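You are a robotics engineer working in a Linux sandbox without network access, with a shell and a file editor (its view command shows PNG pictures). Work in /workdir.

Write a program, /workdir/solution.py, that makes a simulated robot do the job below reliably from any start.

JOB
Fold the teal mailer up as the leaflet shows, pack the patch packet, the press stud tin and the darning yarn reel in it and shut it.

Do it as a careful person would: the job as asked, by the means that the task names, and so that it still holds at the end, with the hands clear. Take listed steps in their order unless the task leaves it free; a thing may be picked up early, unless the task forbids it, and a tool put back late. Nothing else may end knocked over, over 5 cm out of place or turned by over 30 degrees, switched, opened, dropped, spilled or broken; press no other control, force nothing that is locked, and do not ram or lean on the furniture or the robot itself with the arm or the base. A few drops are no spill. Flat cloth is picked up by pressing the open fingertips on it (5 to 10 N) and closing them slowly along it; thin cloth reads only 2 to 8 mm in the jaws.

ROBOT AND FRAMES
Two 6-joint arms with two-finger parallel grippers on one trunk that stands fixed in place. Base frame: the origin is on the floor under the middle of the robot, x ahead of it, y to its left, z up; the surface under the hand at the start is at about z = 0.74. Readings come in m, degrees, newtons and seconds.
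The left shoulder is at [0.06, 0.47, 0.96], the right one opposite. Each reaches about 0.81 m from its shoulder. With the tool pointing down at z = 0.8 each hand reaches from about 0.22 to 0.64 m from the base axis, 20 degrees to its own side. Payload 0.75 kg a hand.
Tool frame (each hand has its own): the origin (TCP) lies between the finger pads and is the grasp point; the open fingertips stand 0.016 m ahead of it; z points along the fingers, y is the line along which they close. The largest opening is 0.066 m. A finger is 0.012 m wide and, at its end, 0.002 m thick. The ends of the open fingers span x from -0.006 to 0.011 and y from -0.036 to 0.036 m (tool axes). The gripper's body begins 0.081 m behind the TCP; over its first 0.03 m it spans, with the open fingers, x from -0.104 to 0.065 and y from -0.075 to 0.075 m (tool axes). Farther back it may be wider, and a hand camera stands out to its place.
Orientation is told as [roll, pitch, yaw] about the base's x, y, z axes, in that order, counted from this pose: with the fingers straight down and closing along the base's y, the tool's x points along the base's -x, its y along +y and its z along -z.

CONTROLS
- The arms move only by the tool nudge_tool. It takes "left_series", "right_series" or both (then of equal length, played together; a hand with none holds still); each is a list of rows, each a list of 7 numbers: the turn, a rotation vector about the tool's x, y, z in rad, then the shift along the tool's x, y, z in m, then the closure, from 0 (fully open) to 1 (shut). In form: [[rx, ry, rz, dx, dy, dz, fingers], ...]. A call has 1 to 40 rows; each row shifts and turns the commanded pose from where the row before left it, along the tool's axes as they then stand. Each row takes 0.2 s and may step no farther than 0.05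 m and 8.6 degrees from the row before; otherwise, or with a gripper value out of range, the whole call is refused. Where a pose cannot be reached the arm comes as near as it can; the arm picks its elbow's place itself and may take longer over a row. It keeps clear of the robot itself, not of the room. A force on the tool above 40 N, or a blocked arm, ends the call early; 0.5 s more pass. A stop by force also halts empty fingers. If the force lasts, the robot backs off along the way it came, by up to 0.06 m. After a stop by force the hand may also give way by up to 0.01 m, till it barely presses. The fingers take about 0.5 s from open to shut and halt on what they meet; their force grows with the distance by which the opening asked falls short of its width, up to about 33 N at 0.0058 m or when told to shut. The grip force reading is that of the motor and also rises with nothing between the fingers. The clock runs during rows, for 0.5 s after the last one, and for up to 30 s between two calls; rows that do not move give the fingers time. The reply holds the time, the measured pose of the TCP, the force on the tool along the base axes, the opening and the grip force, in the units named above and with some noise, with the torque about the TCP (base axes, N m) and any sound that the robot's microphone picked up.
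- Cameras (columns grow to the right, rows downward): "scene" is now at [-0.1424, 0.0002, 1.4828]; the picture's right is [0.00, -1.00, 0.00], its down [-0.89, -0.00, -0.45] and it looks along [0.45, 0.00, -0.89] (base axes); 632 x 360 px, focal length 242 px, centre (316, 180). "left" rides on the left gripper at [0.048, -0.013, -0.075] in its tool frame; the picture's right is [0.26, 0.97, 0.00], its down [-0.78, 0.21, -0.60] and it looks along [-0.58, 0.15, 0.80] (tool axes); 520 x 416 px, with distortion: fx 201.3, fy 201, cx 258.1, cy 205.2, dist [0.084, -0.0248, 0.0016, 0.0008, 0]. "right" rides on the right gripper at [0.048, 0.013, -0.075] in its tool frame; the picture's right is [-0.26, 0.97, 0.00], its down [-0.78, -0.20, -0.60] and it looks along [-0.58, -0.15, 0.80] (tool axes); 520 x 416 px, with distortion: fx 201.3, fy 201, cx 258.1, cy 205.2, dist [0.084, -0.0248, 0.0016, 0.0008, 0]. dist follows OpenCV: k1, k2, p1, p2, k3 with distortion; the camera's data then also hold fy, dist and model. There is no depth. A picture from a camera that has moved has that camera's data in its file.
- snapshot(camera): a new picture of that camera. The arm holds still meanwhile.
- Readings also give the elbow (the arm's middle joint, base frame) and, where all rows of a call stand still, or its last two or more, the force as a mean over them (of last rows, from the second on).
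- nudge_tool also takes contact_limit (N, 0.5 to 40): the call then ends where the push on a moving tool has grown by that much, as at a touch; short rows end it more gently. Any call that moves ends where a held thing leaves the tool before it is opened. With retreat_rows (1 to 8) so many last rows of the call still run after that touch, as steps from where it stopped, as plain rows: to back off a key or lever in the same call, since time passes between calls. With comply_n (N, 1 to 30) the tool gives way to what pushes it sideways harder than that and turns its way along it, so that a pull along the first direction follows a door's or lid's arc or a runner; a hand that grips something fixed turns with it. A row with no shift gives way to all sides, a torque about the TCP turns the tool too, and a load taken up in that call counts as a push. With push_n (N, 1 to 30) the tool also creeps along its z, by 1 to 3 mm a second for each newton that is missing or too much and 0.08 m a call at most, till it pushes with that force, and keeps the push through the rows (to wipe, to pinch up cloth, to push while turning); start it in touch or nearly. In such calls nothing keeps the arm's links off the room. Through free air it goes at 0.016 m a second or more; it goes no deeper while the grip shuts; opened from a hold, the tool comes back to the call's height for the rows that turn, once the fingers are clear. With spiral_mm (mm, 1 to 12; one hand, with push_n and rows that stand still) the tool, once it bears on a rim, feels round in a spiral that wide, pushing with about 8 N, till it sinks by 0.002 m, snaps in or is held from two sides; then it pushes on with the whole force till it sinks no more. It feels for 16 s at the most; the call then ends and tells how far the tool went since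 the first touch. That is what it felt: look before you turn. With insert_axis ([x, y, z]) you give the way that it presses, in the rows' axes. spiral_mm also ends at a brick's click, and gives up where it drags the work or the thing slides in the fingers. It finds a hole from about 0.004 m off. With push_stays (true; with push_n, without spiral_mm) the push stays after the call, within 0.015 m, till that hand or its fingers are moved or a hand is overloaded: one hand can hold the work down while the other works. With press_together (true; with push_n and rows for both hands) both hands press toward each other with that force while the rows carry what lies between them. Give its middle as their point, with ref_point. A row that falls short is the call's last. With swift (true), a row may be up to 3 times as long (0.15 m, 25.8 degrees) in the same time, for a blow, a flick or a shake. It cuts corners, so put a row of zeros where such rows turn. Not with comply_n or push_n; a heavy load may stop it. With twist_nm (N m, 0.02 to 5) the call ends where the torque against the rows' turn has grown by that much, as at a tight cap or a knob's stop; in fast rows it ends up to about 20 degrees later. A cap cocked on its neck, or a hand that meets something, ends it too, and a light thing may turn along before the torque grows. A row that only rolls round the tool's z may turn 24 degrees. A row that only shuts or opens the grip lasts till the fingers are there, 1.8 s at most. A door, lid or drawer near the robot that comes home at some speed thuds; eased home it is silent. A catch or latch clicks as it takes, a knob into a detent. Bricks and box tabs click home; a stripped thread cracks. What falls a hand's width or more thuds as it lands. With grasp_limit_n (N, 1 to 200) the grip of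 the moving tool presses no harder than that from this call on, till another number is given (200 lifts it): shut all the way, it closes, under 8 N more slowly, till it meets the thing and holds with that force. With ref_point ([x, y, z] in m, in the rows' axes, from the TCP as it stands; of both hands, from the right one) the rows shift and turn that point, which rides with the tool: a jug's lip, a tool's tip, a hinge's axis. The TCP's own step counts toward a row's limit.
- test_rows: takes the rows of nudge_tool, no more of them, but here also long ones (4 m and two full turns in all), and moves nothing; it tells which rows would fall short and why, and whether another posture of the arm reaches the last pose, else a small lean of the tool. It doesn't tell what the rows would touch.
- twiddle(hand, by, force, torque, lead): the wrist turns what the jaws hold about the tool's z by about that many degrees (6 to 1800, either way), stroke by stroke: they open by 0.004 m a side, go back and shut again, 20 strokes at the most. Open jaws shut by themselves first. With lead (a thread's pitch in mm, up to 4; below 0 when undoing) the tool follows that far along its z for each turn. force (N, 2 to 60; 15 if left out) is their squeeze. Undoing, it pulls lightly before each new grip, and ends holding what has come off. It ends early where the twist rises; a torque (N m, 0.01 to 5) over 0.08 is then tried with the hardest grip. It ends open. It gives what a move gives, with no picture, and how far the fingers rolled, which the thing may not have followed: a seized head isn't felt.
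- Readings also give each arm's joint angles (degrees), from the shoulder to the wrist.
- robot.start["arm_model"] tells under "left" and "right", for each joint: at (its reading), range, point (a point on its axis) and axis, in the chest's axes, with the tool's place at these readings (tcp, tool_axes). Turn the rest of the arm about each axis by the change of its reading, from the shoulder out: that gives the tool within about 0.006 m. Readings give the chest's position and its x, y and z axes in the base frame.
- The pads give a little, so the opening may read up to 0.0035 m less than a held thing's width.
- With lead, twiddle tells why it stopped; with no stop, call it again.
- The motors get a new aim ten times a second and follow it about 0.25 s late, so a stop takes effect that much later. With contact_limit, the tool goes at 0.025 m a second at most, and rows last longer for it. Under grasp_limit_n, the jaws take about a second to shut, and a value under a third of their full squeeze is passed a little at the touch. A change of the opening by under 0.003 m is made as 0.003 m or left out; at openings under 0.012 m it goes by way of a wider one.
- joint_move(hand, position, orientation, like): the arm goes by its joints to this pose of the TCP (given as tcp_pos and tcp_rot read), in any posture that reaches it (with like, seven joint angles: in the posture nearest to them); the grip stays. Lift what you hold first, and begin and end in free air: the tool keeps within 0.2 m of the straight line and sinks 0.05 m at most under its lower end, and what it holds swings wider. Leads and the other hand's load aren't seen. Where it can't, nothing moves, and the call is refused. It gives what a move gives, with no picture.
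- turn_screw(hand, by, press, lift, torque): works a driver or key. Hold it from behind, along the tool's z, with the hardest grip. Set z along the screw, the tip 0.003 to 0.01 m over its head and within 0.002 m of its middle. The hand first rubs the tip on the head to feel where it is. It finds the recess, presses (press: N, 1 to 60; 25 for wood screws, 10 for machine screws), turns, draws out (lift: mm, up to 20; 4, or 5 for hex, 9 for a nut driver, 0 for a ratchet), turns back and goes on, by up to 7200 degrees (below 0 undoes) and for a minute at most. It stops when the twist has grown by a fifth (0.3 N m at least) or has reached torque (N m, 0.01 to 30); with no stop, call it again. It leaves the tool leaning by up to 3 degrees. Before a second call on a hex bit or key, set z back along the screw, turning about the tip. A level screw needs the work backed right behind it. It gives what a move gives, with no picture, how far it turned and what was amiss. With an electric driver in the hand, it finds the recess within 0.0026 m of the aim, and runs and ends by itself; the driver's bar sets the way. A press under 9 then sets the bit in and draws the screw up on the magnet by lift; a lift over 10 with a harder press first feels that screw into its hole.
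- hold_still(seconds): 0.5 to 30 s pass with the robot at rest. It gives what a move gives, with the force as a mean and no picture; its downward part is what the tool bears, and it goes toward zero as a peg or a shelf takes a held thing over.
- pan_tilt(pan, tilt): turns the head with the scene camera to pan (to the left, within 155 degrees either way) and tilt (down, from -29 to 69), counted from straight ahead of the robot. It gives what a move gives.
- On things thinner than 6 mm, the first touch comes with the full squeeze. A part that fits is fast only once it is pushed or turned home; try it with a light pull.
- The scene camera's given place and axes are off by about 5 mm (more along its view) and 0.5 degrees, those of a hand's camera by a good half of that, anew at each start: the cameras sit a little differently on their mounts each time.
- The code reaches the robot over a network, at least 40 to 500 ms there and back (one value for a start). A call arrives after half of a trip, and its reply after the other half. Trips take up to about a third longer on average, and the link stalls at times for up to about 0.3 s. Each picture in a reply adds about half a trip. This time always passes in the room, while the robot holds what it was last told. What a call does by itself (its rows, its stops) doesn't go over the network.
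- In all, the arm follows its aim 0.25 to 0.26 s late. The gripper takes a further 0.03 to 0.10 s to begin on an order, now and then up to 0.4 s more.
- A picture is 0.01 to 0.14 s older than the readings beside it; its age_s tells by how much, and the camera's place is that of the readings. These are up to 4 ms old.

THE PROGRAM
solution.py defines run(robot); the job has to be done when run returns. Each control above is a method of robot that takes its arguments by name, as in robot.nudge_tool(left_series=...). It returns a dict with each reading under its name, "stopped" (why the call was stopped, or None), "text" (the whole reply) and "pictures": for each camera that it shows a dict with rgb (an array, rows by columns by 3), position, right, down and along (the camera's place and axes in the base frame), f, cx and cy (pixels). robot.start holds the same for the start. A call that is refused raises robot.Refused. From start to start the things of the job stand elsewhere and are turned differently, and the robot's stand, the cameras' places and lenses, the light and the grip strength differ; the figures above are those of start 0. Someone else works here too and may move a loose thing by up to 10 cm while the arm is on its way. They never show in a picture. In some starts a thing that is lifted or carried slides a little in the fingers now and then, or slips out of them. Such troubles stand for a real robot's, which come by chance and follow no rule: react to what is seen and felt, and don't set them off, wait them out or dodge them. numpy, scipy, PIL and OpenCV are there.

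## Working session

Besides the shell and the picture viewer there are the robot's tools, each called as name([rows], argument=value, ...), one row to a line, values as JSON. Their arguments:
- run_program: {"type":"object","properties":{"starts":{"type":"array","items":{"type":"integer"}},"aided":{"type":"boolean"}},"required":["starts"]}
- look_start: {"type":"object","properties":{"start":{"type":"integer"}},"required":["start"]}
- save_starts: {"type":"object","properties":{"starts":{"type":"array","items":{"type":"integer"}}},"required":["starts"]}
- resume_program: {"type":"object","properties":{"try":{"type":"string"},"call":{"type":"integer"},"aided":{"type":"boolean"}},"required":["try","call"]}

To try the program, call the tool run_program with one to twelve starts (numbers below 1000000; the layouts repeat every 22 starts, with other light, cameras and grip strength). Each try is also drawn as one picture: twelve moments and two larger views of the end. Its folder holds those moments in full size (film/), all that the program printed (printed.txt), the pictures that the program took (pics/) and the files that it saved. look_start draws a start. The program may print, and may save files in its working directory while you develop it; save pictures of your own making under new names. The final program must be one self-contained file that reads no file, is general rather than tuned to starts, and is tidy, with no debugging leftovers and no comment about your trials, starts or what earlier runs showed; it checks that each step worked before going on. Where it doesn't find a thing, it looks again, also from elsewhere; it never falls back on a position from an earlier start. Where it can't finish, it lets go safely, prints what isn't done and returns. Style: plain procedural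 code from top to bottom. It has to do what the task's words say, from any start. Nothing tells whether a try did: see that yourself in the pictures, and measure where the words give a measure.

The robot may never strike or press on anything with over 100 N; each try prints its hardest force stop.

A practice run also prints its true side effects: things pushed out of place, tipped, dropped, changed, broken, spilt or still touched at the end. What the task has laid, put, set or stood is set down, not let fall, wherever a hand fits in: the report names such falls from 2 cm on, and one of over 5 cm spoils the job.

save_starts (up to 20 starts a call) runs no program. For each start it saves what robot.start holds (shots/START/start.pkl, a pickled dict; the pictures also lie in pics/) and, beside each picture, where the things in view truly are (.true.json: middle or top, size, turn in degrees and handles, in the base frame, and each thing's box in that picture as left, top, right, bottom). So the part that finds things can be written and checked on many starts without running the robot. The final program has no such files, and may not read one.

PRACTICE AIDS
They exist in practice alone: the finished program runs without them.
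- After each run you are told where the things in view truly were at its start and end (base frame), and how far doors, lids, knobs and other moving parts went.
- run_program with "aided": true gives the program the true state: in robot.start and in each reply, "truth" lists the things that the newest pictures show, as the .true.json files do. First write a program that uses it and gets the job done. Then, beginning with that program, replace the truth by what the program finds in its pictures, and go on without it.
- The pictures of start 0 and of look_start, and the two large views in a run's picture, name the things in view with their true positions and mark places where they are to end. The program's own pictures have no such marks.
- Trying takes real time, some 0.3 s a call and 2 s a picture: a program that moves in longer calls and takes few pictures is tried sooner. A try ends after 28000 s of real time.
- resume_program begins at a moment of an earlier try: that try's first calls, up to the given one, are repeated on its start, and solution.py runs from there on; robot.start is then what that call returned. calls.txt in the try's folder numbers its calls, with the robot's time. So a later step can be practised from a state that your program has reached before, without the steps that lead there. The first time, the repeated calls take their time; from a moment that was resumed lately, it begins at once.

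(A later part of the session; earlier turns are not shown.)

```bash
cd /workdir && sed -n 1,300p d2/h_steps.py
```

```text
# ---------------------------------------------------------------- gripping the mailer

HOME, TRAY_HOME, BRINK = 378, 372, TABLE_EDGE + 72


def lid_grip(s):
    return "lid", vec(64 * s, 154, MID), tool((s * cos(20), sin(20), 0), (0, -1, 0))


def wall_grip(s, lean=37, x=25):
    return "front", vec(x * s, -76, MID), tool((s * sin(lean), -cos(lean), 0), (s, 0, 0))


def pinch(grips, distance, opening, via=None):
    """Each hand comes to its grip along its fingers, looks from close by and takes the card."""
    move({s: [*(via or {}).get(s, ()), backed(on(*grip), distance, gap=opening, wrist=1)] for s, grip in grips.items()})
    for _ in range(3):
        expected = {s: on(*grip)["p"] for s, grip in grips.items()}
        look(*grips)
        if all(np.linalg.norm(on(*grip)["p"] - expected[s]) < 12 for s, grip in grips.items()):
            break
        move({s: [backed(on(*grip), distance)] for s, grip in grips.items()})
    move({s: [backed(on(*grip), 0.6 * distance), on(*grip)] for s, grip in grips.items()})
    settle(*grips, within=3, tries=1)
    move({s: [dict(gap=0, rows=4), dict(rows=2)] for s in grips})
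    require(all(1 < gap(s) < 5 for s in grips), "the fingers missed the card")
    S["hold"].update(grips)
    S["widths"].update(dict.fromkeys(grips, 2))
    look(*grips)


def let_go(hands, distance, opening, lift=0):
    for s in hands:
        del S["hold"][s], S["widths"][s]
    free = {s: dict(S["aim"][s], p=S["aim"][s]["p"] + lift * UP, gap=opening, push=NO_PUSH) for s in hands}
    move({s: [dict(gap=opening, rows=3, push=NO_PUSH), free[s], backed(free[s], distance)] for s in hands})


def bent(angles, doubt=4):
    S["box"] = dict(S["box"], **angles)
    S["doubt"].update(dict.fromkeys(angles, doubt))


# ---------------------------------------------------------------- front and back walls

# For pulling and for pushing the blank: where a fingertip lands, where it seats, its wrist's and its camera's side,
# and the lift in N that keeps it from wedging on the table when it slides away from its shoulder.
EAR_NOTCH = dict(landing=(155, 71), seat=(145.5, 61), wrist=(0.2, -0.2, 1), camera=(1, 1, 0), lift=4)
WING_NOTCH = dict(landing=(116, 119), seat=(104.5, 116), wrist=(-0.12, 0.12, 1), camera=(-1, -1, 0), lift=1)


def slide_to(y):
    """Two fingertips in the blank's notches push it until it lies square in the middle, at this distance."""
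    def at(s, spot, z, box, **more):
        notch, mirror = notches[s], vec(s, 1, 1)
        return on("base", mirror * (*notch[spot], z), tool(mirror * notch["wrist"], mirror * notch["camera"]), box=box, **more)

    def sliding(s, box):
        goal, here = at(s, "seat", 0, box), S["aim"][s]["p"]
        away = unit(goal["p"] - here + 0.01) @ unit((here - shoulder(s)) * (1, 1, 0))
        return dict(goal, push=(notches[s]["lift"] * max(away, 0) - 2) * UP)

    place = lambda: vec(*S["box"]["p"][:2], yaw_of(S["box"]))
    missing = lambda: vec(0, y, 0) - place()
    for _ in range(6):
        look()
        if (abs(missing()) < (12, 3.5, 2.2)).all():
            return
        onward = {s: (vec(145 * s, y, 0) - on("base", (145 * s, 0, 0))["p"]) @ S["box"]["R"][:, 1] for s in HAND}
        notches = {s: WING_NOTCH if onward[s] > 0 else EAR_NOTCH for s in HAND}
        dev_note("onward", onward)
        move({s: [at(s, "landing", 45, S["box"], gap=0, wrist=1)] for s in HAND})
        expected = missing()
        look(LEFT, RIGHT)
        if abs(missing() - expected).max() > 6:
            continue
        ahead = place()
        box = flat_box(*ahead)
        move({s: [at(s, "landing", 8, box)] for s in HAND})
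        settle(LEFT, RIGHT, within=3, tries=1)
        move({s: [at(s, "landing", 0, box, rows=2), {}, at(s, "seat", 0, box, rows=3, push=-2 * UP)] for s in HAND})
        for gain in (0.95, 0.8, 0.8, 0.8, 0.8):
            way = [flat_box(*(ahead + u * gain * missing())) for u in np.linspace(0.2, 1, 5)]
            ahead = ahead + gain * missing()
            move({s: [*(sliding(s, box) for box in way), {}] for s in HAND}, step=8)
            lag = np.mean([S["aim"][s]["p"] - tip_pose(s)[0] for s in HAND], 0)
            S["box"] = flat_box(*(ahead - lag * (1, 1, 0)))
            look(LEFT, RIGHT)
            dev_note("tips", *[(S["box"]["R"].T @ (tip_pose(s)[0] - S["box"]["p"])).round(1) for s in HAND], *[(tip_pose(s)[0] - S["aim"][s]["p"]).round() for s in HAND])
            if (abs(missing()) < (8, 2, 1.3)).all() or abs(ahead - place()).max() > 30:
                break
        clear = {s: tip_pose(s)[0] + 4 * unit(at(s, "landing", 0, S["box"])["p"] - at(s, "seat", 0, S["box"])["p"]) for s in HAND}
        move({s: [dict(p=clear[s], rows=2), dict(p=clear[s] + 6 * UP, rows=2, push=NO_PUSH), dict(p=clear[s] + (60 * s, 0, 110))] for s in HAND})
    require(False, "the mailer does not come to lie square")


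def take_by_lid():
    """The right hand presses the front wall down over the table's edge, so the lid rises for the left hand."""
    slide_to(BRINK)
    flat = S["box"]
    R = tool((0.3, 0.42, 1), (0, 1, 0))
    press = lambda z, **more: on("base", (35, -102, z), R, box=flat, **more)
    raised = lambda a: tipped(flat, (0, TABLE_EDGE - flat["p"][1], 0), (a, 0, 0))
    ready = backed(on(*lid_grip(LEFT), box=raised(28)), 90, gap=66, wrist=1)
    move({RIGHT: [on("base", (110, 20, 100)), on("base", (60, -40, 100), R, wrist=1), press(25)],
          LEFT: [on("base", (-150, 60, 150)), ready]})
    settle(RIGHT)
    move({RIGHT: [press(4, rows=3), press(-10, rows=5)]})
    S["box"] = raised(28)
    look(LEFT, others=[raised(a) for a in range(0, 46, 3)])
    require(S["box"]["p"][2] > 22, "the lid did not rise")
    pinch({LEFT: lid_grip(LEFT)}, 70, 66)
    move({RIGHT: [press(10, rows=3), on("base", (45, -95, 50), box=flat), on("base", (130, -60, 190), box=flat), parked(RIGHT)]})


def pitched(y, z, a, x=0, **angles):
    return shaped(p=vec(x, y, z), R=rx(-a), **angles)


def take_by_front():
    """The left hand lifts the blank by its lid and holds the front wall out for the right hand."""
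    follow(tipped(pitched(HOME, 0, 0), (0, -110, 0), (22, 0, 0), (-10, -70, 34)), pitched(325, 145, 0, -30), pitched(345, 200, 25, -30))
    dev_fault("lift")
    bent({name: S["box"][name] for name in ("front", "back", "lid")}, 3)
    grip = wall_grip(RIGHT, 21, 64)
    pinch({RIGHT: grip}, 70, 66, via={RIGHT: [dict(on(*grip), p=vec(170, 250, 320), wrist=1)]})


def fold_back_wall():
    """The hands on the lid and on the front wall fold the back wall far over, so that it stays upright."""
    follow(pitched(360, 160, 32, -20, front=6, back=50, lid=0), pitched(HOME, 110, 46, front=12, back=120))
    dev_fault("fold")
    settle(LEFT, RIGHT, within=3, tries=1)
    follow(pitched(HOME, 110, 46, front=12, back=158, lid=-11))
    for _ in range(5):
        settle(LEFT, RIGHT, tries=1)
        wait(2.5)
    dev_peek()
    S["trim"] = {s: np.zeros(6) for s in HAND}
    follow(pitched(HOME, 80, 25, front=40, back=95, lid=0), pitched(HOME, 25, 5, front=80, back=90), pitched(HOME, 6, 0, front=89, back=90))
    settle(LEFT, RIGHT, within=3, tries=2)
    bent({side(s, "back ear"): -8 for s in HAND}, 5)
    look(LEFT, RIGHT)
    follow(shaped(p=vec(0, HOME, 1), R=EYE, front=92, back=89, lid=0))
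    let_go([LEFT], 80, 60)
    look(LEFT)
    require(S["box"]["back"] > 78, "the back wall does not stay up")


def raise_walls():
    if not S["hold"]:
        make_room()
        take_by_lid()
    if LEFT not in S["hold"]:
        pinch({LEFT: lid_grip(LEFT)}, 70, 66)
    if RIGHT not in S["hold"]:
        take_by_front()
    mark("both")
    fold_back_wall()


def hold_front(s, y=HOME):
    """Hand s takes over the front wall, stands it upright and sets the mailer down square in the middle."""
    if s not in S["hold"]:
        grip = wall_grip(s)
        pinch({s: grip}, 60, 30, via={s: [backed(on(*grip), 110, wrist=1)]})
    if -s in S["hold"]:
        let_go([-s], 60, 30, lift=14)
        move({-s: [on("base", (-200 * s, -60, 170))]})
    level = shaped(p=vec(0, y, 1), R=EYE, front=91)
    follow(dict(level, p=vec(0, y, 5)), level)
    settle(s, within=2.5, tries=1)
    look()


# ---------------------------------------------------------------- ears and side walls

def finger(point, R, opening, other, **more):
    """A goal that puts one fingertip at a point of the mailer, with the second finger toward the side given."""
    half = R[:, 1] * np.sign(R[:, 1] @ other) * opening / 2
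    return on("base", vec(*point) + half, R, gap=opening, **more)


def fold_ear(s, wall):
    """Pushes an ear round its crease with one finger and squeezes it toward its wall."""
    f = 1 if wall == "back" else -1
    name = side(s, wall + " ear")
    R = tool((s * sin(61), -0.06 * f, cos(61)), (0, -0.04, -1))
    at = lambda x, y, opening, **more: finger((s * x, f * y, 33), R, opening, (0, f, 0), **more)
    hold_front(-s)
    dev_fault(name)
    ready = at(122, 85, 42)
    move({s: [dict(ready, p=ready["p"] + vec(70 * s, 0, 45), wrist=1), ready]})
    move({s: [at(124, 56, 44), at(120, 38, 46), at(108, 26, 48), dict(rows=4), at(92, 20, 48), at(84, 20, 45), at(74, 22, 39),
              at(62, 30, 29), at(58, 42, 14)]}, step=12)
    wait(2.5)
    bent({name: 160}, 2)
    look()
    squeezed = gap(s) < 19 and np.linalg.norm(tip_pose(s)[0] - at(58, 42, 14)["p"]) < 14
    dev_note("ear", round(gap(s), 1), tip_pose(s)[0] - at(58, 42, 14)["p"])
    loose = at(66, 25, 35)["p"]
    move({s: [at(66, 25, 35), dict(p=loose + vec(22 * s, 0, 36)), dict(p=loose + vec(60 * s, 0, 45)), dict(p=loose + vec(110 * s, -55 * f, 55))]})
    bent({name: 95}, 6)
    look(s, others=[shaped(**{name: a}) for a in range(-20, 51, 10)])
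    require(squeezed and 78 < S["box"][name] < 112, "the %s does not stay folded" % name)


def leaning(s, a):
    """Tool axes for the work on a side wall: leaning outward by a, and back from the lid when nearly upright."""
    return ry(s * a) @ rx(np.interp(a, (0, 10, 30), (30, 15, 0))) @ tool((0, 0, 1), (0, -1, 0))


def backstop(x, y, z, **more):
    return on("base", (x, y, z), tool((0.72, 0.45, 0.53), (0.2, -0.3, -1)), gap=0, **more)


def stand_back_wall():
    """Nudges the back wall upright, so that its ears leave room under the side walls' tops."""
    move({RIGHT: [backstop(210, 80, 110, wrist=1), backstop(110, 85, 45), backstop(75, 72, 42), backstop(75, 53, 42, rows=4), dict(rows=3)]})
    dev_peek()
    move({RIGHT: [backstop(75, 72, 42, rows=6), backstop(110, 85, 45), backstop(210, 80, 110)]})
    look()


def roll_wall(s):
    """Gets a finger under a side panel, curls it over the ears and squeezes it down inside."""
    at = lambda x, z, a, opening, **more: finger((s * x, np.interp(z, (30, 80), (2, -12)), z), leaning(s, a), opening, (s, 0, 0), **more)
    curled = lambda *angles: dict(zip((side(s, part) for part in ("outer", "top", "inner")), angles))
    hold_front(-s)
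    if s == RIGHT:
        stand_back_wall()
    level = S["box"]
    lying, kinked = level[side(s, "outer")] < 30, level[side(s, "top")] > 35
    if lying:
        ready, under = at(250, 50, 55, 0, wrist=1), [at(185, 42, 55, 0), at(130, 26, 55, 0)] if kinked else [at(185, 38, 55, 0)]
        rolled = dict(tipped(level, (-93.3 * s, 0, 0), (0, -14 * s, 0)), **{side(-s, "outer"): max(level[side(-s, "outer")], 14)})
        move({s: [dict(ready, p=ready["p"] + 60 * UP)]})
        follow(rolled)
        move({s: [ready, *under]})
        follow(level)
    if lying and kinked:
        move({s: [at(118, 36, 45, 0), at(101, 42, 30, 0), dict(rows=15), at(170, 50, 50, 0, rows=6)]})
        dev_peek()
    if lying and not kinked:
        way = [at(165, 62, 48, 0), at(135, 80, 30, 0), at(102, 84, 10, 20), at(78, 73, 0, 36)]
    else:
        way = [at(160, 120, 45, 60, wrist=1), at(105, 78, 45, 60), at(80, 80, 30, 46), at(72, 72, 12, 34)]
    S["heard"] = ""
    move({s: [*way, at(68, 62, 0, 40), at(63, 45, 0, 42), at(62, 18, 0, 40)]}, step=12)
    dev_peek()
    move({s: [at(68, 22, 0, 32, rows=2), at(76, 27, 0, 21, rows=3), at(82, 32, 0, 13, rows=3), at(86.5, 35, 0, 7, rows=3), dict(rows=2)]})
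    squeezed = gap(s)
    move({s: [at(86.5, 30, 0, 7, rows=4, push=-12 * UP), dict(rows=2)]})
    dev_note("gap", round(squeezed, 1), round(gap(s), 1))
    dev_peek()
    bent(curled(90, 80, 100), 2)
    move({s: [at(84, 24, 0, 12, rows=3, push=NO_PUSH), at(76, 24, 0, 28, rows=2), at(76, 80, 0, 28), at(110, 110, 20, 0)]})
    look(s, others=[shaped(**curled(a, *rest)) for a in range(0, 71, 10) for rest in ((0.7 * a, 1.2 * a), (88, 0))])
    require(5 < squeezed < 13 and S["box"][side(s, "outer")] > 80, "the %s wall does not stay rolled" % HAND[s])


def lock_wall(s):
    """Rolls a side wall and presses on its inner ridge until both its tabs have clicked into their slots."""
    press = lambda z, **more: on("base", (68 * s, 0, z), leaning(s, 52), gap=0, **more)
    roll_wall(s)
    for force in (16, 20, 24):
        move({s: [press(75), press(57, rows=2), press(57, push=-force * UP, rows=4), dict(rows=2)]})
        dev_peek()
        move({s: [press(60, push=NO_PUSH, rows=2), on("base", (110 * s, 0, 110))]})
        if S["heard"].count("click") >= 2:
            break
    dev_note("click", S["heard"].count("click"))
    require("click" in S["heard"], "the %s wall does not lock" % HAND[s])
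    bent({side(s, "outer"): 90, side(s, "top"): 86, side(s, "inner"): 93, side(s, "front ear"): 90, side(s, "back ear"): 90}, 0.5)
    bent({"front": 89, "back": 89}, 1.5)
    look(s)


def centre_tray():
    """Leaves the tray square in the middle with both hands free, moving it by its front wall if need be."""
    if not S["hold"]:
        look()
    x, y, _ = S["box"]["p"]
    if S["hold"] or abs(x) > 20 or abs(y - TRAY_HOME) > 14 or abs(yaw_of(S["box"])) > 6:
        s = next(iter(S["hold"]), RIGHT if x + 2 * yaw_of(S["box"]) > 0 else LEFT)
        move({-s: [*outward(-s, 20), parked(-s)]})
        hold_front(s, TRAY_HOME)
        let_go([s], 60, 30, lift=14)
        move({s: [on("base", (220 * s, -40, 150)), parked(s)]})
        look()


# ---------------------------------------------------------------- the things

PACKER = {PACKET: LEFT, TIN: RIGHT, REEL: RIGHT}
BERTH = {PACKET: (-41, 6), TIN: (38, 19), REEL: (5, -19)}
HAND_SHAPE = np.array([(0, y, z) for y, z in ((36, 0), (-36, 0), (42, -25), (-42, -25), (70, -110), (-70, -110), (0, -200))]
                      + [(-100, 0, -120), (-50, 0, -120), (55, 0, -100)], float)
```

```bash
cd /workdir && sed -n 300,580p d2/h_steps.py; cat d2/z_run.py
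```

```text
                      + [(-100, 0, -120), (-50, 0, -120), (55, 0, -100)], float)


def grip_of(name):
    """The tool's axes and the fingertips' height for a thing in the tray; the hand leans away from the nearer wall."""
    return rx(19 + 0.42 * BERTH[name][1]) @ tool((0, 0, 1), (0, 1, 0)), SIZE[name][2] / 2 - 2


def radius_of(name):
    return np.hypot(*SIZE[name][:2]) if name == PACKET else SIZE[name][0]


def obstacles_for(name):
    """Points on the mailer's raised parts and on the other things."""
    points = [p0 + RIM[RIM_PANEL == k] @ R0.T for k, (p0, R0) in enumerate(frames(S["box"]).values())]
    for other, thing in S["things"].items():
        if other != name:
            points.append([thing["p"] + rz(a) @ vec(radius_of(other), 0, SIZE[other][2]) for a in range(0, 360, 30)])
    points = np.vstack(points)
    return points[points[:, 2] > 10]


def ease(s, p, R, obstacles):
    """How far a pose is from the arm's limits and from obstacles."""
    q = postures(s, p, R)[0]
    reach = 605 - np.linalg.norm(p - WRIST * R[:, 2] - shoulder(s))
    hand = p + HAND_SHAPE @ R.T
    room = np.linalg.norm(hand[:, None] - obstacles, axis=2).min(initial=100)
    off_robot = min(np.maximum(hand[:, 1] - 205, hand[:, 2] - 135).min(), np.linalg.norm((hand - shoulder(s))[:, :2], axis=1).min() - 150)
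    return min(*(JOINT_HIGH - q), *(q - JOINT_LOW), q[4] - 12, reach / 3, room / 2 - 4, off_robot / 2)


def in_tray(p):
    return S["box"]["left top"] > 45 and (abs((p - S["box"]["p"]) @ S["box"]["R"]) < (85, 53, 60)).all()


def grasp_of(name, thing):
    """The easiest grasp of a thing: across its width, and the nearest to how the hand is turned."""
    s, obstacles = PACKER[name], obstacles_for(name)
    R, z = grip_of(name)
    yaws = thing["yaw"] + vec(-90, 90) if name == PACKET or thing["lying"] else np.arange(-165, 181, 15)
    if in_tray(thing["p"]):
        R = rx(19 + 0.42 * (thing["p"] - S["box"]["p"])[1]) @ tool((0, 0, 1), (0, 1, 0))
        return dict(p=thing["p"] + (z + CARD) * UP, R=rz(min(yaws, key=abs)) @ R, gap=2 * SIZE[name][1] + 14)
    merit = lambda R: min(20, *(ease(s, thing["p"] + (z + up) * UP, R, obstacles) for up in (0, 100)))
    R = max((rz(a) @ R for a in yaws), key=lambda R: merit(R) - np.linalg.norm(turn_of(R @ S["aim"][s]["R"].T)) / 100)
    return dict(p=thing["p"] + z * UP, R=R, gap=66)


def pick_up(name):
    s, width = PACKER[name], 2 * SIZE[name][1]
    above = lambda grasp, up, **more: dict(grasp, p=grasp["p"] + up * UP, **more)
    for _ in range(5):
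        thing = find(name)
        grasp = grasp_of(name, thing)
        if in_tray(thing["p"]):
            move({s: [parked(s), dict(grasp, p=vec(250 * s, 330, 130), wrist=1), dict(p=grasp["p"] + (0, -20, 100))]})
        else:
            aslant = grasp["p"] + 55 * unit(grasp["R"][:, 0] * (1, 1, 0)) + 35 * UP
            move({s: [dict(grasp, p=vec(300 * s, thing["p"][1], 150), wrist=1), above(grasp, 90), dict(p=aslant), {}]})
            thing = thing if dev_dry() else find_in(snap(s), name, thing["p"], (35, 35))
        if thing:
            grasp = grasp_of(name, thing)
            move({s: [above(grasp, 35, wrist=1), dict(grasp, rows=3)]})
            settle(s, within=2, tries=1)
            play({s: [dict(S["aim"][s], gap=0)] * 8}, grasp_limit_n=7.5)
            dev_note(name, "gap", round(gap(s), 1))
            dev_peek()
            if dev_dry() or -8 < gap(s) - width < 3:
                S["widths"][s] = width
                return
            open_hand(s, grasp["gap"])
        move({s: [*outward(s, 100), parked(s)]})
    require(False, "the %s could not be picked up" % name)


def outward(s, lift):
    """Goals that lift a hand and take it to its side, where it is free to turn."""
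    x, y, z = S["aim"][s]["p"]
    return [dict(p=vec(x, y, z + lift)), dict(p=vec(s * max(s * x, 300), y, z + lift))]


def open_hand(s, opening):
    """Opens the fingers, and only then lifts the limit on their force."""
    opened = dict(S["aim"][s], gap=min(opening, 66))
    play({s: [opened] * 4})
    play({s: [opened]}, grasp_limit_n=200)


def set_down(s, way_in, way_out):
    move({s: [*way_in[:-1], dict(way_in[-1], rows=4), dict(rows=2)]})
    dev_peek()
    open_hand(s, S["widths"].pop(s) + 6)
    move({s: [*way_out, parked(s)]})


def in_the_way(p, radius):
    """Whether a thing there would be met by the blank on its way to the table's edge, or by the later work."""
    if abs(p[0]) < (265 if p[1] < HOME + 90 + radius else 150) + radius:
        return True
    for u in np.linspace(0, 1, 6):
        rim = RIM @ rz(u * yaw_of(S["box"])).T + u * S["box"]["p"] + (1 - u) * vec(0, BRINK, 0)
        if np.linalg.norm((rim - p)[:, :2], axis=1).min() < radius + 22:
            return True
    return False


def set_aside(name):
    """Takes a thing, just clear of the table, to the nearest free spot that it can get to in a straight line."""
    s = PACKER[name]
    pick_up(name)
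    here, R = S["aim"][s]["p"], S["aim"][s]["R"]
    obstacles = obstacles_for(name)
    spots = sorted((vec(x * s, y, here[2]) for x in range(200, 420, 10) for y in range(280, 600, 10)), key=lambda p: np.linalg.norm(p - here))
    merit = lambda p: min(ease(s, here + u * (p - here), R, obstacles) + 8 * (1 - u) for u in (0.25, 0.5, 0.75, 1))
    apart = lambda p: np.linalg.norm((obstacles - p)[:, :2], axis=1).min(initial=100) > radius_of(name) + 25
    free = [p for p in spots if apart(p) and not in_the_way(p, radius_of(name) + 10)]
    spot = max(free[:60], key=lambda p: min(merit(p), 10) - np.linalg.norm(p - here) / 20)
    set_down(s, [dict(p=here + 10 * UP), dict(p=spot + 10 * UP), dict(p=spot)], [dict(p=spot + 70 * UP)])
    S["things"][name]["p"] = spot * (1, 1, 0)


def make_room():
    for name in PACKER:
        find(name)
    for name in PACKER:
        if in_the_way(S["things"][name]["p"], radius_of(name)):
            set_aside(name)


def lies_in_tray(view, name):
    """Whether something other than teal card shows where a thing's top should be."""
    x, y = BERTH[name]
    spots = [on("base", (x + dx, y + dy, CARD + SIZE[name][2]))["p"] for dx in range(-12, 13, 4) for dy in range(-12, 13, 4)]
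    share = (tealness(colours(view, project(view, np.array([spots])))) < 0.08).mean()
    dev_note("in tray", name, round(share, 2))
    return share > 0.3


def pack(name):
    s, (x, y) = PACKER[name], BERTH[name]
    R, z = grip_of(name)
    put = lambda up, dy=0: on("base", (x, y + dy, CARD + z + up), R)
    if s not in S["widths"]:
        centre_tray()
        p = find(name)["p"]
        if in_tray(p) and (name == REEL or np.linalg.norm(p - put(-z)["p"]) < 10):
            del S["things"][name]
            return
        pick_up(name)
    way = [dict(p=S["aim"][s]["p"] + 25 * UP)]
    if not in_tray(S["aim"][s]["p"]):
        move({s: [*outward(s, 55), on("base", (290 * s, 0, z + 55), R, wrist=1), on("base", (190 * s, -20, z + 75), R)]})
        dev_fault("carry " + name)
        look(s)
        way = [on("base", (170 * s, -20, z + 85), R), put(80, -20)]
        dev_over("over " + name, s, way)
    set_down(s, [*way, put(25, -3), put(0)], [put(30, -3), put(85, -20), on("base", (290 * s, -20, 140))])
    del S["things"][name]
    if dev_dry(): return
    require(lies_in_tray(look()[0], name), "the %s is not in the tray" % name)


# ---------------------------------------------------------------- the lid

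def crease_wings():
    """Both hands pinch the lid's wings and bend them inward, first together, then each far over."""
    grips = {s: (side(s, "wing"), vec(107 * s, 176, MID), tool((s * cos(65), sin(65), 0), (s, 0, 0))) for s in HAND}
    centre_tray()
    pinch(grips, 60, 40)
    wings = lambda left, right: shaped(**{"left wing": left, "right wing": right})
    for shape in (wings(55, 55), wings(106, 55), wings(55, 106)):
        follow(shape, push={s: (-2 * s, 0, 0) for s in HAND})
        wait(2.5)
        dev_peek()
        dev_fault("wings")
    follow(dict(wings(62, 62), p=vec(0, TRAY_HOME - 5, 0), R=EYE), dict(wings(60, 60), p=vec(0, TRAY_HOME - 5, 0), R=EYE))
    let_go(HAND, 50, 16)
    bent({side(s, "wing"): 58 for s in HAND}, 8)
    look(LEFT, RIGHT)


def squeeze_wings():
    """With one finger behind the lid, the other folds each wing nearly flat, so that it stays square."""
    def at(s, angle, opening, d=32, **more):
        point = vec(s * (82.5 + d * cos(angle)), 175, MID + d * sin(angle) - opening / 2)
        return on("lid", point, tool((s * cos(8), sin(8), 0), (0, -1, 0)), gap=opening, **more)

    centre_tray()
    move({s: [backed(at(s, 50, 54), 45, wrist=1), at(s, 50, 54), at(s, 70, 54, rows=2), at(s, 90, 52, rows=2), at(s, 110, 46, rows=2),
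              at(s, 130, 35, rows=2), at(s, 145, 23, rows=2), at(s, 162, 12, rows=2)] for s in HAND})
    wait(3.5)
    dev_peek()
    move({s: [at(s, 135, 34, rows=2), at(s, 108, 66, 60, rows=4), dict(rows=2), backed(at(s, 108, 66, 60), 85)] for s in HAND})
    bent({side(s, "wing"): 95 for s in HAND}, 6)
    look(LEFT, RIGHT, others=[shaped(**{side(s, "wing"): a}) for s in HAND for a in (20, 40, 60)])
    require(all(82 < S["box"][side(s, "wing")] < 110 for s in HAND), "the wings do not stay folded")


def back_tray():
    """Sets the right fingertips against the back wall, so that the tray cannot slide away."""
    if np.linalg.norm(S["aim"][RIGHT]["p"] - backstop(30, 58, 50)["p"]) > 30:
        centre_tray()
        move({RIGHT: [backstop(170, 85, 110, wrist=1), backstop(30, 70, 50)]})
    move({RIGHT: [backstop(30, 56.5 - max(S["box"]["p"][1] - TRAY_HOME - 3, 0), 50, rows=4), {}]})
    note_backstop()


def note_backstop():
    p, onward = S["box"]["p"], S["box"]["R"][:, 1]
    S["box"] = shaped(p=p + onward * ((tip_pose(RIGHT)[0] - p) @ onward - 56.3))


def crease_tuck():
    """The right hand backs the tray while the left pinches the tuck flap and bends it."""
    back_tray()
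    grip = "tuck", vec(30, 250, MID), tool((-cos(68), sin(68), 0), (-1, 0, 0))
    pinch({LEFT: grip}, 40, 40, via={LEFT: [on("base", (-170, 40, 220)), backed(on(*grip), 50, gap=40, wrist=1)]})
    follow(shaped(lid=6, tuck=30), shaped(lid=4, tuck=70), shaped(lid=1, tuck=99), push={LEFT: (0, 0, -2)})
    wait(3)
    dev_peek()
    follow(shaped(lid=2, tuck=57))
    let_go([LEFT], 45, 24)
    bent({"tuck": 55, "lid": 1}, 5)
    look(LEFT, RIGHT, others=[shaped(tuck=a) for a in (0, 15, 30)])
    require(S["box"]["tuck"] > 42, "the tuck flap does not stay bent")


def on_tuck(lid, angle, opening, d=27, **more):
    """A goal with one fingertip on the tuck flap, bent to this angle, and the other behind the lid."""
    R = rx(-14) @ rz(np.interp(lid, (8, 42), (27, -4))) @ tool((0, 1, 0), (-1, 0, 0))
    first = vec(20, 216.4 + d * cos(angle), MID + d * sin(angle))
    return on("lid", first - R[:, 1] * np.sign(R[2, 1]) * opening / 2, R, box=shaped(lid=lid), gap=opening, **more)


def tuck_in():
    """Holds the tuck flap bent inward and swings the lid down until the flap is behind the front wall."""
    back_tray()
    lid, start = S["box"]["lid"], min(S["box"]["tuck"], 68) - 12
    move({LEFT: [backed(on_tuck(lid, start, 50), 30, wrist=1), on_tuck(lid, start, 50), on_tuck(max(lid, 4), 75, 50, rows=2),
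                 on_tuck(max(lid, 15), 98, 42, rows=3), on_tuck(max(lid, 20), 110, 32, rows=3),
                 *(on_tuck(max(lid, a), 112, 31, rows=2) for a in (30, 40))]})
    for lids in ((50,), (57,), (61, 65), (70,)):
        note_backstop()
        move({LEFT: [*(on_tuck(a, 120, 27, rows=2) for a in lids), {}]})
        if lids[0] < 60:
            settle(LEFT, within=2, tries=1)
        dev_note("tuck err", (tip_pose(LEFT)[0] - S["aim"][LEFT]["p"]).round(1), (tip_pose(RIGHT)[0] - S["aim"][RIGHT]["p"]).round(1))
        dev_peek()
        require(tip_pose(LEFT)[0][2] < S["aim"][LEFT]["p"][2] + 6, "the tuck flap is caught on the front wall")


def press_lid():
    """The inner finger leaves the tuck flap over the front wall, and the outer one presses the lid home."""
    R = rx(22) @ tool((0, 0, 1), (-1, 0, 0))

    def at(lid, height=0, **more):
        outer = on("lid", (20, 202, -height), box=shaped(lid=lid))["p"]
        return dict(more, R=R, gap=50, p=outer + 25 * R[:, 1] * np.sign(-R[1, 1]))

    move({LEFT: [at(70, rows=6), dict(rows=2)]})
    dev_peek()
    move({LEFT: [at(80, rows=3), at(92, rows=4, push=-5 * UP)]})
    wait(4)
    dev_peek()
    move({LEFT: [at(90, 60, push=NO_PUSH), parked(LEFT)], RIGHT: [on("base", (50, 75, 48)), on("base", (200, 80, 110))]})
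    bent({"lid": 90, "tuck": 90, "left wing": 90, "right wing": 90})
    wait(3)
    look(LEFT, RIGHT, others=[shaped(lid=a, tuck=68) for a in range(0, 85, 6)])
    move({RIGHT: [parked(RIGHT)]})
    require(S["box"]["lid"] > 84, "the lid does not stay shut")


def shut_lid():
    tuck_in()
    press_lid()


# ---------------------------------------------------------------- the job

def draw_back():
    """After a mishap: forgets lost grips and parks each hand that neither carries a thing nor holds the mailer up."""
    for s in list(S["widths"]):
        if gap(s) < 0.4 * S["widths"][s] or S["hold"].get(s, ("front",))[0] not in ("front", "lid"):
            del S["widths"][s]
            S["hold"].pop(s, None)
    for s in HAND:
        if s not in S["widths"]:
            take_over(s)
            open_hand(s, gap(s) + 22)
            move({s: [backed(S["aim"][s], 60)]})
            move({s: [*outward(s, 30), parked(s)]})


def put_everything_down():
    if S["hold"]:
        follow(shaped(p=vec(0, HOME, 1), R=EYE))
        let_go(list(S["hold"]), 60, 30, lift=14)
    for s in list(S["widths"]):
        up, aside = outward(s, 60)
        set_down(s, [up, aside, dict(p=vec(*aside["p"][:2], 10))], [aside])
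    draw_back()


def attempt(step, arguments=(), creases=()):
    """Whether a step worked within a few tries. creases: those that may have sprung back after a mishap."""
    for again in range(4):
        try:
            if again:
                draw_back()
                look_afresh(creases)
            step(*arguments)
            return True
        except (RuntimeError, S["robot"].Refused) as trouble:
            print("Trouble:", trouble)
            dev_peek()
            mark("trouble")
    return False


STEPS = [
    ("find the flat mailer", calibrate, (), []),
    ("raise the front and back walls", raise_walls, (), ["front", "back"]),
    *(("fold in the %s %s ear" % (HAND[s], wall), fold_ear, (s, wall), ["front"]) for s in HAND for wall in ("back", "front")),
    *(("roll and lock the %s wall" % HAND[s], lock_wall, (s,), ["front", side(s, "outer"), side(s, "top")]) for s in (RIGHT, LEFT)),
    *(("pack the " + name, pack, (name,), []) for name in PACKER),
    ("crease the lid's wings", crease_wings, (), ["left wing", "right wing"]),
    ("fold in the lid's wings", squeeze_wings, (), []),
    ("crease the tuck flap", crease_tuck, (), ["lid", "tuck"]),
    ("shut the lid", shut_lid, (), ["lid", "tuck"]),
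]
FROM = []


def run(robot):
    begin(robot)
    for i, (_, *step) in enumerate(STEPS):
        if dev_skip(i): continue
        if not dev_attempt(*step):
            attempt(put_everything_down)
            print("Not done:", "; ".join(words for words, *_ in STEPS[i:]))
            return
        mark(MARKS[i])
    print("The mailer is folded, packed and shut.")
```

```bash
cd /workdir && cat d2/f_find.py d2/g_look.py
```

```text
def evidence(view):
    """For each pixel: 1 on teal, -1 where there is surely no mailer, 0 on the dark robot."""
    if "evidence" not in view:
        view["evidence"] = ((tealness(view["rgb"]) > 0.14) * 1.0 - background(view, view["rgb"])).astype(np.float32)
    return view["evidence"]


def silhouette(view, box):
    mask = np.zeros(view["rgb"].shape[:2], np.float32)
    for k, (p0, R0) in enumerate(frames(box).values()):
        pixels = project(view, p0 + RIM[RIM_PANEL == k] @ R0.T)
        cv2.fillPoly(mask, [np.clip(8 * pixels, -2e4, 2e4).astype(np.int32)], 1, shift=3)
    return mask


def cover(view, box):
    """The share of teal in what shows of the place where the box is thought to be."""
    seen = silhouette(view, box) * evidence(view)
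    return (seen > 0).sum() / (abs(seen).sum() + 30)


def on_level(view, pixel, z):
    """The point at height z that a pixel of the scene camera shows."""
    ray = view["R"] @ vec(*(pixel - view["centre"]) / view["f"], 1)
    return view["c"] + ray * (z - view["c"][2]) / ray[2]


def locate(view, box):
    """Seeks the mailer, in its present shape, all over the near part of the table in a scene view."""
    middle = box["p"] + vec(0, 0, 0.4 * max(p[2] + R[2] @ vec(*np.mean(PANELS[name][3], 0), 0) for name, (p, R) in frames(box).items()))
    teal = np.pad(evidence(view), 50)
    for turns in (np.arange(-60, 61, 6), np.arange(-9, 10, 1.5)):
        tries = []
        for yaw in turns:
            turned = dict(box, R=rz(yaw) @ box["R"])
            _, score, _, at = cv2.minMaxLoc(cv2.matchTemplate(teal, silhouette(view, turned), cv2.TM_CCORR))
            tries.append((score, on_level(view, project(view, middle) + at - 50, middle[2]) - middle, turned))
        _, shift, box = max(tries, key=lambda t: t[0])
        box, middle = dict(box, p=box["p"] + shift), middle + shift
    return box


def likeness(view, box):
    """The teal area, less the background's, in square mm, within the box's silhouette."""
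    return (silhouette(view, box) * evidence(view)).sum() * (np.linalg.norm(box["p"] - view["c"]) / view["f"][0]) ** 2


def likeliest(views, boxes, guess):
    """The box that suits the views best; the guess stands unless another is clearly better."""
    return max([guess, *boxes], key=lambda box: sum(likeness(view, box) for view in views) + 200 * (box is guess))


# The things to pack: half length, half width and height. Their colours are told against the wood's.
PACKET, TIN, REEL = "patch packet", "press stud tin", "darning yarn reel"
SIZE = {PACKET: (35, 22, 18), TIN: (24, 24, 20), REEL: (17, 17, 30)}
TINT = {name: vec(*t) for name, t in dict(paper=(0, -0.2, -0.3), blue=(-0.3, -0.55, -0.7), grey=(-0.3, -0.12, -0.18), cream=(0.15, -0.1, -0.17),
                                          red=(-0.6, 0.6, -0.08), flange=(0, 0.04, -0.06), shade=(-0.6, 0.12, 0.05), hole=(-1, 0.05, 0),
                                          yarn=(-0.7, 0.1, 0.5)).items()}
TINT_WEIGHT = vec(0.3, 1.5, 1)
LEAST_SCORE = {PACKET: 0.68, TIN: 0.5, REEL: 0.57}


def tints(view):
    """Brightness, redness and yellowness of each pixel against the wood's; zero on the robot and the mailer."""
    def tint(rgb):
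        logs = np.log(rgb + 12)
        return np.stack([logs.mean(-1), logs[..., 0] - logs[..., 1], logs[..., 1] - logs[..., 2]], -1)
    rgb = view["rgb"]
    X, Y = np.meshgrid(np.arange(-500, 501, 10.0), np.arange(240, 660, 10.0))
    table = colours(view, project(view, np.stack([X, Y, 0 * X], -1)))
    wood = tint(table[background(view, table)])
    teal = cv2.dilate(((tealness(rgb) > 0.05) & (rgb[..., 2] < 1.12 * rgb[..., 1])).astype(np.uint8), np.ones((3, 3)))
    level = np.maximum(rgb.max(2), 3 * (rgb[..., 1] - rgb[..., 2])) / view["bright"]
    shown = np.clip((level - 0.3) / 0.15, 0, 1) * (1 - teal)
    return ((tint(rgb) - (np.median(wood, 0) if len(wood) else 0)) * TINT_WEIGHT * shown[..., None]).astype(np.float32)


def portrait(name, lying, yaw, lean, step):
    """How a thing looks when a picture is laid on the level of its top; lean is the shift for each mm of depth."""
    length, width, height = SIZE[name]
    grid = np.stack(np.meshgrid(*[np.arange(-56, 57, step)] * 2), -1)
    picture = np.zeros((*grid.shape[:2], 3), np.float32)
    for depth in np.linspace(height, -4 * lying, 13):
        x, y = np.moveaxis((grid - lean * depth) @ rz(yaw)[:2, :2], -1, 0)
        r, along = (np.hypot(depth + width - height, y), abs(x)) if lying else (np.hypot(x, y), abs(depth - height / 2))
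        if name == PACKET:
            inside = (abs(x) < length) & (abs(y) < width)
            parts = [(inside, "grey")] if depth else [(inside, "paper"), (inside & (y < -9.3), "blue")]
        elif name == TIN:
            parts = [(r < width, "red" if depth < 9 else "grey"), (r < (0 if depth else 21.3), "cream")]
        else:
            end = (along > 12) & (along <= 15)
            parts = [((r < 15) & (along < 15), "yarn"), (end & (r < width), "shade" if lying else "flange"), (end & (r < 2.6), "hole")]
        for where, colour in parts:
            picture[where] = TINT[colour] * TINT_WEIGHT
    return picture


def match(view, tint, name, lying, centre, reach, step, yaws):
    """The score, place and turn of the best likeness to a thing within reach of a centre."""
    top = centre + SIZE[name][2] * UP
    X, Y = np.meshgrid(*(np.arange(-r - 56, r + 57, step) for r in reach))
    points = top + np.stack([X, Y, 0 * X], -1)
    patch = cv2.remap(tint, project(view, points).astype(np.float32), None, cv2.INTER_LINEAR)
    below = view["c"][1] + (points[..., 1] - view["c"][1]) * view["c"][2] / max(view["c"][2] - top[2], 30)
    patch[(below < TABLE_EDGE + 8) | (below > 690)] = 0
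    ray = view["c"] - top
    tries = []
    for yaw in yaws if name == PACKET or lying else [0]:
        picture = portrait(name, lying, yaw, ray[:2] / max(ray[2], 30), step)
        window = cv2.dilate(picture.any(2).astype(np.float32), np.ones((2 * int(6 / step) + 1,) * 2))
        picture = cv2.GaussianBlur(picture, (0, 0), 0.9 * np.linalg.norm(ray) / view["f"][0] / step)
        energy = (picture ** 2).sum()
        there = np.maximum(cv2.matchTemplate((patch ** 2).sum(2), window, cv2.TM_CCORR), 0)
        _, score, _, at = cv2.minMaxLoc(cv2.matchTemplate(patch, picture, cv2.TM_CCORR) / np.sqrt(energy * (there + 0.1 * energy)))
        tries.append((score, centre + vec(*(step * vec(*at) - reach), 0), yaw))
    return max(tries, key=lambda t: t[0])


def find_in(view, name, centre, reach):
    """A thing's place and turn in a view, and whether it lies on its side; None if it is not there."""
    tint, tries = tints(view), []
    for lying in (False, True) if name == REEL else (False,):
        _, p, yaw = match(view, tint, name, lying, centre, reach, 2, np.arange(0, 360, 15))
        score, p, yaw = match(view, tint, name, lying, p, (10, 10), 1, yaw + np.arange(-12, 13, 2))
        dev_note("find", name, view["s"], round(score, 2), p, yaw, lying)
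        tries.append((score - 0.03 * lying, dict(p=p, yaw=wrap(yaw, 180), lying=lying)))
    score, thing = max(tries, key=lambda t: t[0])
    return thing if score > LEAST_SCORE[name] - 0.12 * (max(reach) < 50) else None


# ---------------------------------------------------------------- looking

SURVEY = [((60, 290, 190), (0.35, -0.7, 0.6), (1, 0, 0)), ((110, 450, 130), (0.42, 0, 0.9), (1, 0, 0)),
          ((50, 440, 70), (0.72, 0.45, 0.53), (0.2, -0.3, -1)), ((150, 340, 70), (0.87, 0.06, 0.48), (0, 0, -1)),
          ((180, 380, 70), (0.82, 0, 0.57), (0, -1, 0)), ((80, 370, 80), (0, -0.47, 0.88), (0, -1, 0)),
          ((230, 470, 110), (0, -0.33, 0.95), (0.8, 0.6, 0)), ((200, 400, 130), (0, -0.33, 0.95), (0, 1, 0)),
          ((40, 270, 70), (0.3, 0.42, 1), (0, 1, 0))]


def snap(s):
    camera = HAND.get(s, "scene")
    reply = S["robot"].snapshot(camera=camera)
    dev_snap(s, reply)
    return make_view(s, reply["pictures"][camera])


def parked(s):
    return dict(p=vec(300 * s, 330, 240), R=tool((0.15 * s, 0, 1), (0.6 * s, -0.8, 0)), push=NO_PUSH, wrist=1)


def calibrate():
    """Both hands look at the flat blank from many sides, which tells how far the arms and cameras err."""
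    S.update(arm={s: np.zeros(12) for s in HAND}, mount={s: np.zeros(6) for s in (*HAND, SCENE)})
    for s in HAND:
        take_over(s)
    move({s: [dict(parked(s), gap=66)] for s in HAND})
    S["reply"] = S["robot"].pan_tilt(pan=0, tilt=52)
    views = [snap(SCENE)]
    S["box"] = locate(views[0], flat_box(0, 350))
    require(cover(views[0], S["box"]) > 0.8, "the flat mailer is not in sight")
    for s in HAND:
        mirror = vec(s, 1, 1)
        for p, wrist, camera in SURVEY:
            move({s: [dict(p=mirror * p, R=tool(mirror * wrist, mirror * camera), wrist=1), {}]})
            views.append(snap(s))
        move({s: [parked(s)]})
    views.append(snap(SCENE))
    dev_note("flips", (evidence(views[0]) * evidence(views[-1]) < 0).sum())
    require((evidence(views[0]) * evidence(views[-1]) < 0).sum() < 150, "the mailer moved during the survey")
    S["box"], support = fit_cameras(views, S["box"])
    dev_calibrated(support)
    for s in HAND:
        S["aim"][s]["p"], S["aim"][s]["R"] = true_pose(s, S["joints"][s])
    require(np.median(support) > 0.7, "the survey's pictures do not agree")


def levelled(box):
    return dict(box, p=vec(*box["p"][:2], 0), R=rz(yaw_of(box)))


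def yaw_of(box):
    return np.degrees(np.arctan2(box["R"][1, 0], box["R"][0, 0]))


def look(*hands, others=()):
    """Updates the mailer's place and creases from the scene camera and these hands'. others: what else it may be like."""
    if dev_dry(): return
    views = [snap(s) for s in (SCENE, *hands)]
    box, doubt = likeliest(views, others, S["box"]), (5, 5, 5, 4, 4, 4)
    if box["p"][2] < 3.5:
        box, doubt = levelled(box), (5, 5, 0.5, 0.5, 0.5, 3)
    if box["p"][2] < 3.5 and not S["hold"]:
        elsewhere = locate(views[0], box)
        if likeness(views[0], elsewhere) > 1.1 * likeness(views[0], box):
            box = likeliest(views, [dict(other, p=elsewhere["p"], R=elsewhere["R"]) for other in others], elsewhere)
    holds = [(hold, tip_pose(s), vec(3, 3, 1, 2, 2, 3)) for s, hold in S["hold"].items()]
    slack = [np.repeat((0.5, 0.03) if view["s"] == SCENE else (0.7, 0.15), 3) for view in views]
    dev_before(box, doubt, holds)
    S["box"], sigma, support = fit_box(views, box, [*doubt, *(S["doubt"][name] for name in CREASES)], slack, holds)
    dev_looked(views, sigma, support)
    for s in S["hold"]:
        note_hold(s)
    return views


def as_held(box):
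    """The box, in its shape, where a hand holds it, or else on the table."""
    if not S["hold"]:
        return levelled(box)
    s, hold = next(iter(S["hold"].items()))
    held, (p, R) = on(*hold, box=box), tip_pose(s)
    spin = R @ held["R"].T
    return dict(box, p=p + spin @ (box["p"] - held["p"]), R=spin @ box["R"])


def look_afresh(creases):
    """Finds where the mailer has got to and how far these creases have sprung back."""
    for name in creases:
        S["box"], S["doubt"][name] = as_held(S["box"]), 6
        look(LEFT, RIGHT, others=[as_held(shaped(**{name: a})) for a in range(0, 96, 8)])


def note_hold(s):
    """Notes how far the card has slid and turned between the fingers of a hand."""
    panel, _, axes = S["hold"][s]
    p0, R0 = frames(S["box"])[panel]
    p, R = tip_pose(s)
    S["hold"][s] = (panel, vec(*((p - p0) @ R0)[:2], MID), rz(turn_of(R0.T @ R @ axes.T)[2]) @ axes)


def find(name):
    """Seeks a thing all over the table: with the scene camera, then with a hand's from several places."""
    if dev_dry(): return S["things"].setdefault(name, dict(p={PACKET: vec(-274, 523, 0), TIN: vec(311, 378, 0), REEL: vec(221, 505, 0)}[name], yaw=18, lying=False))
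    thing, s = find_in(snap(SCENE), name, vec(0, 440, 0), (480, 220)), PACKER[name]
    for x, y in ((50, 330), (340, 300), (340, 440), (260, 500)):
        if thing is None:
            move({s: [dict(parked(s), p=vec(x * s, y, 170), gap=66), {}]})
            thing = find_in(snap(s), name, vec((x - 40) * s, y + 50, 0), (150, 130))
    require(thing, "the %s is not in sight" % name)
    S["things"][name] = thing
    return thing
```

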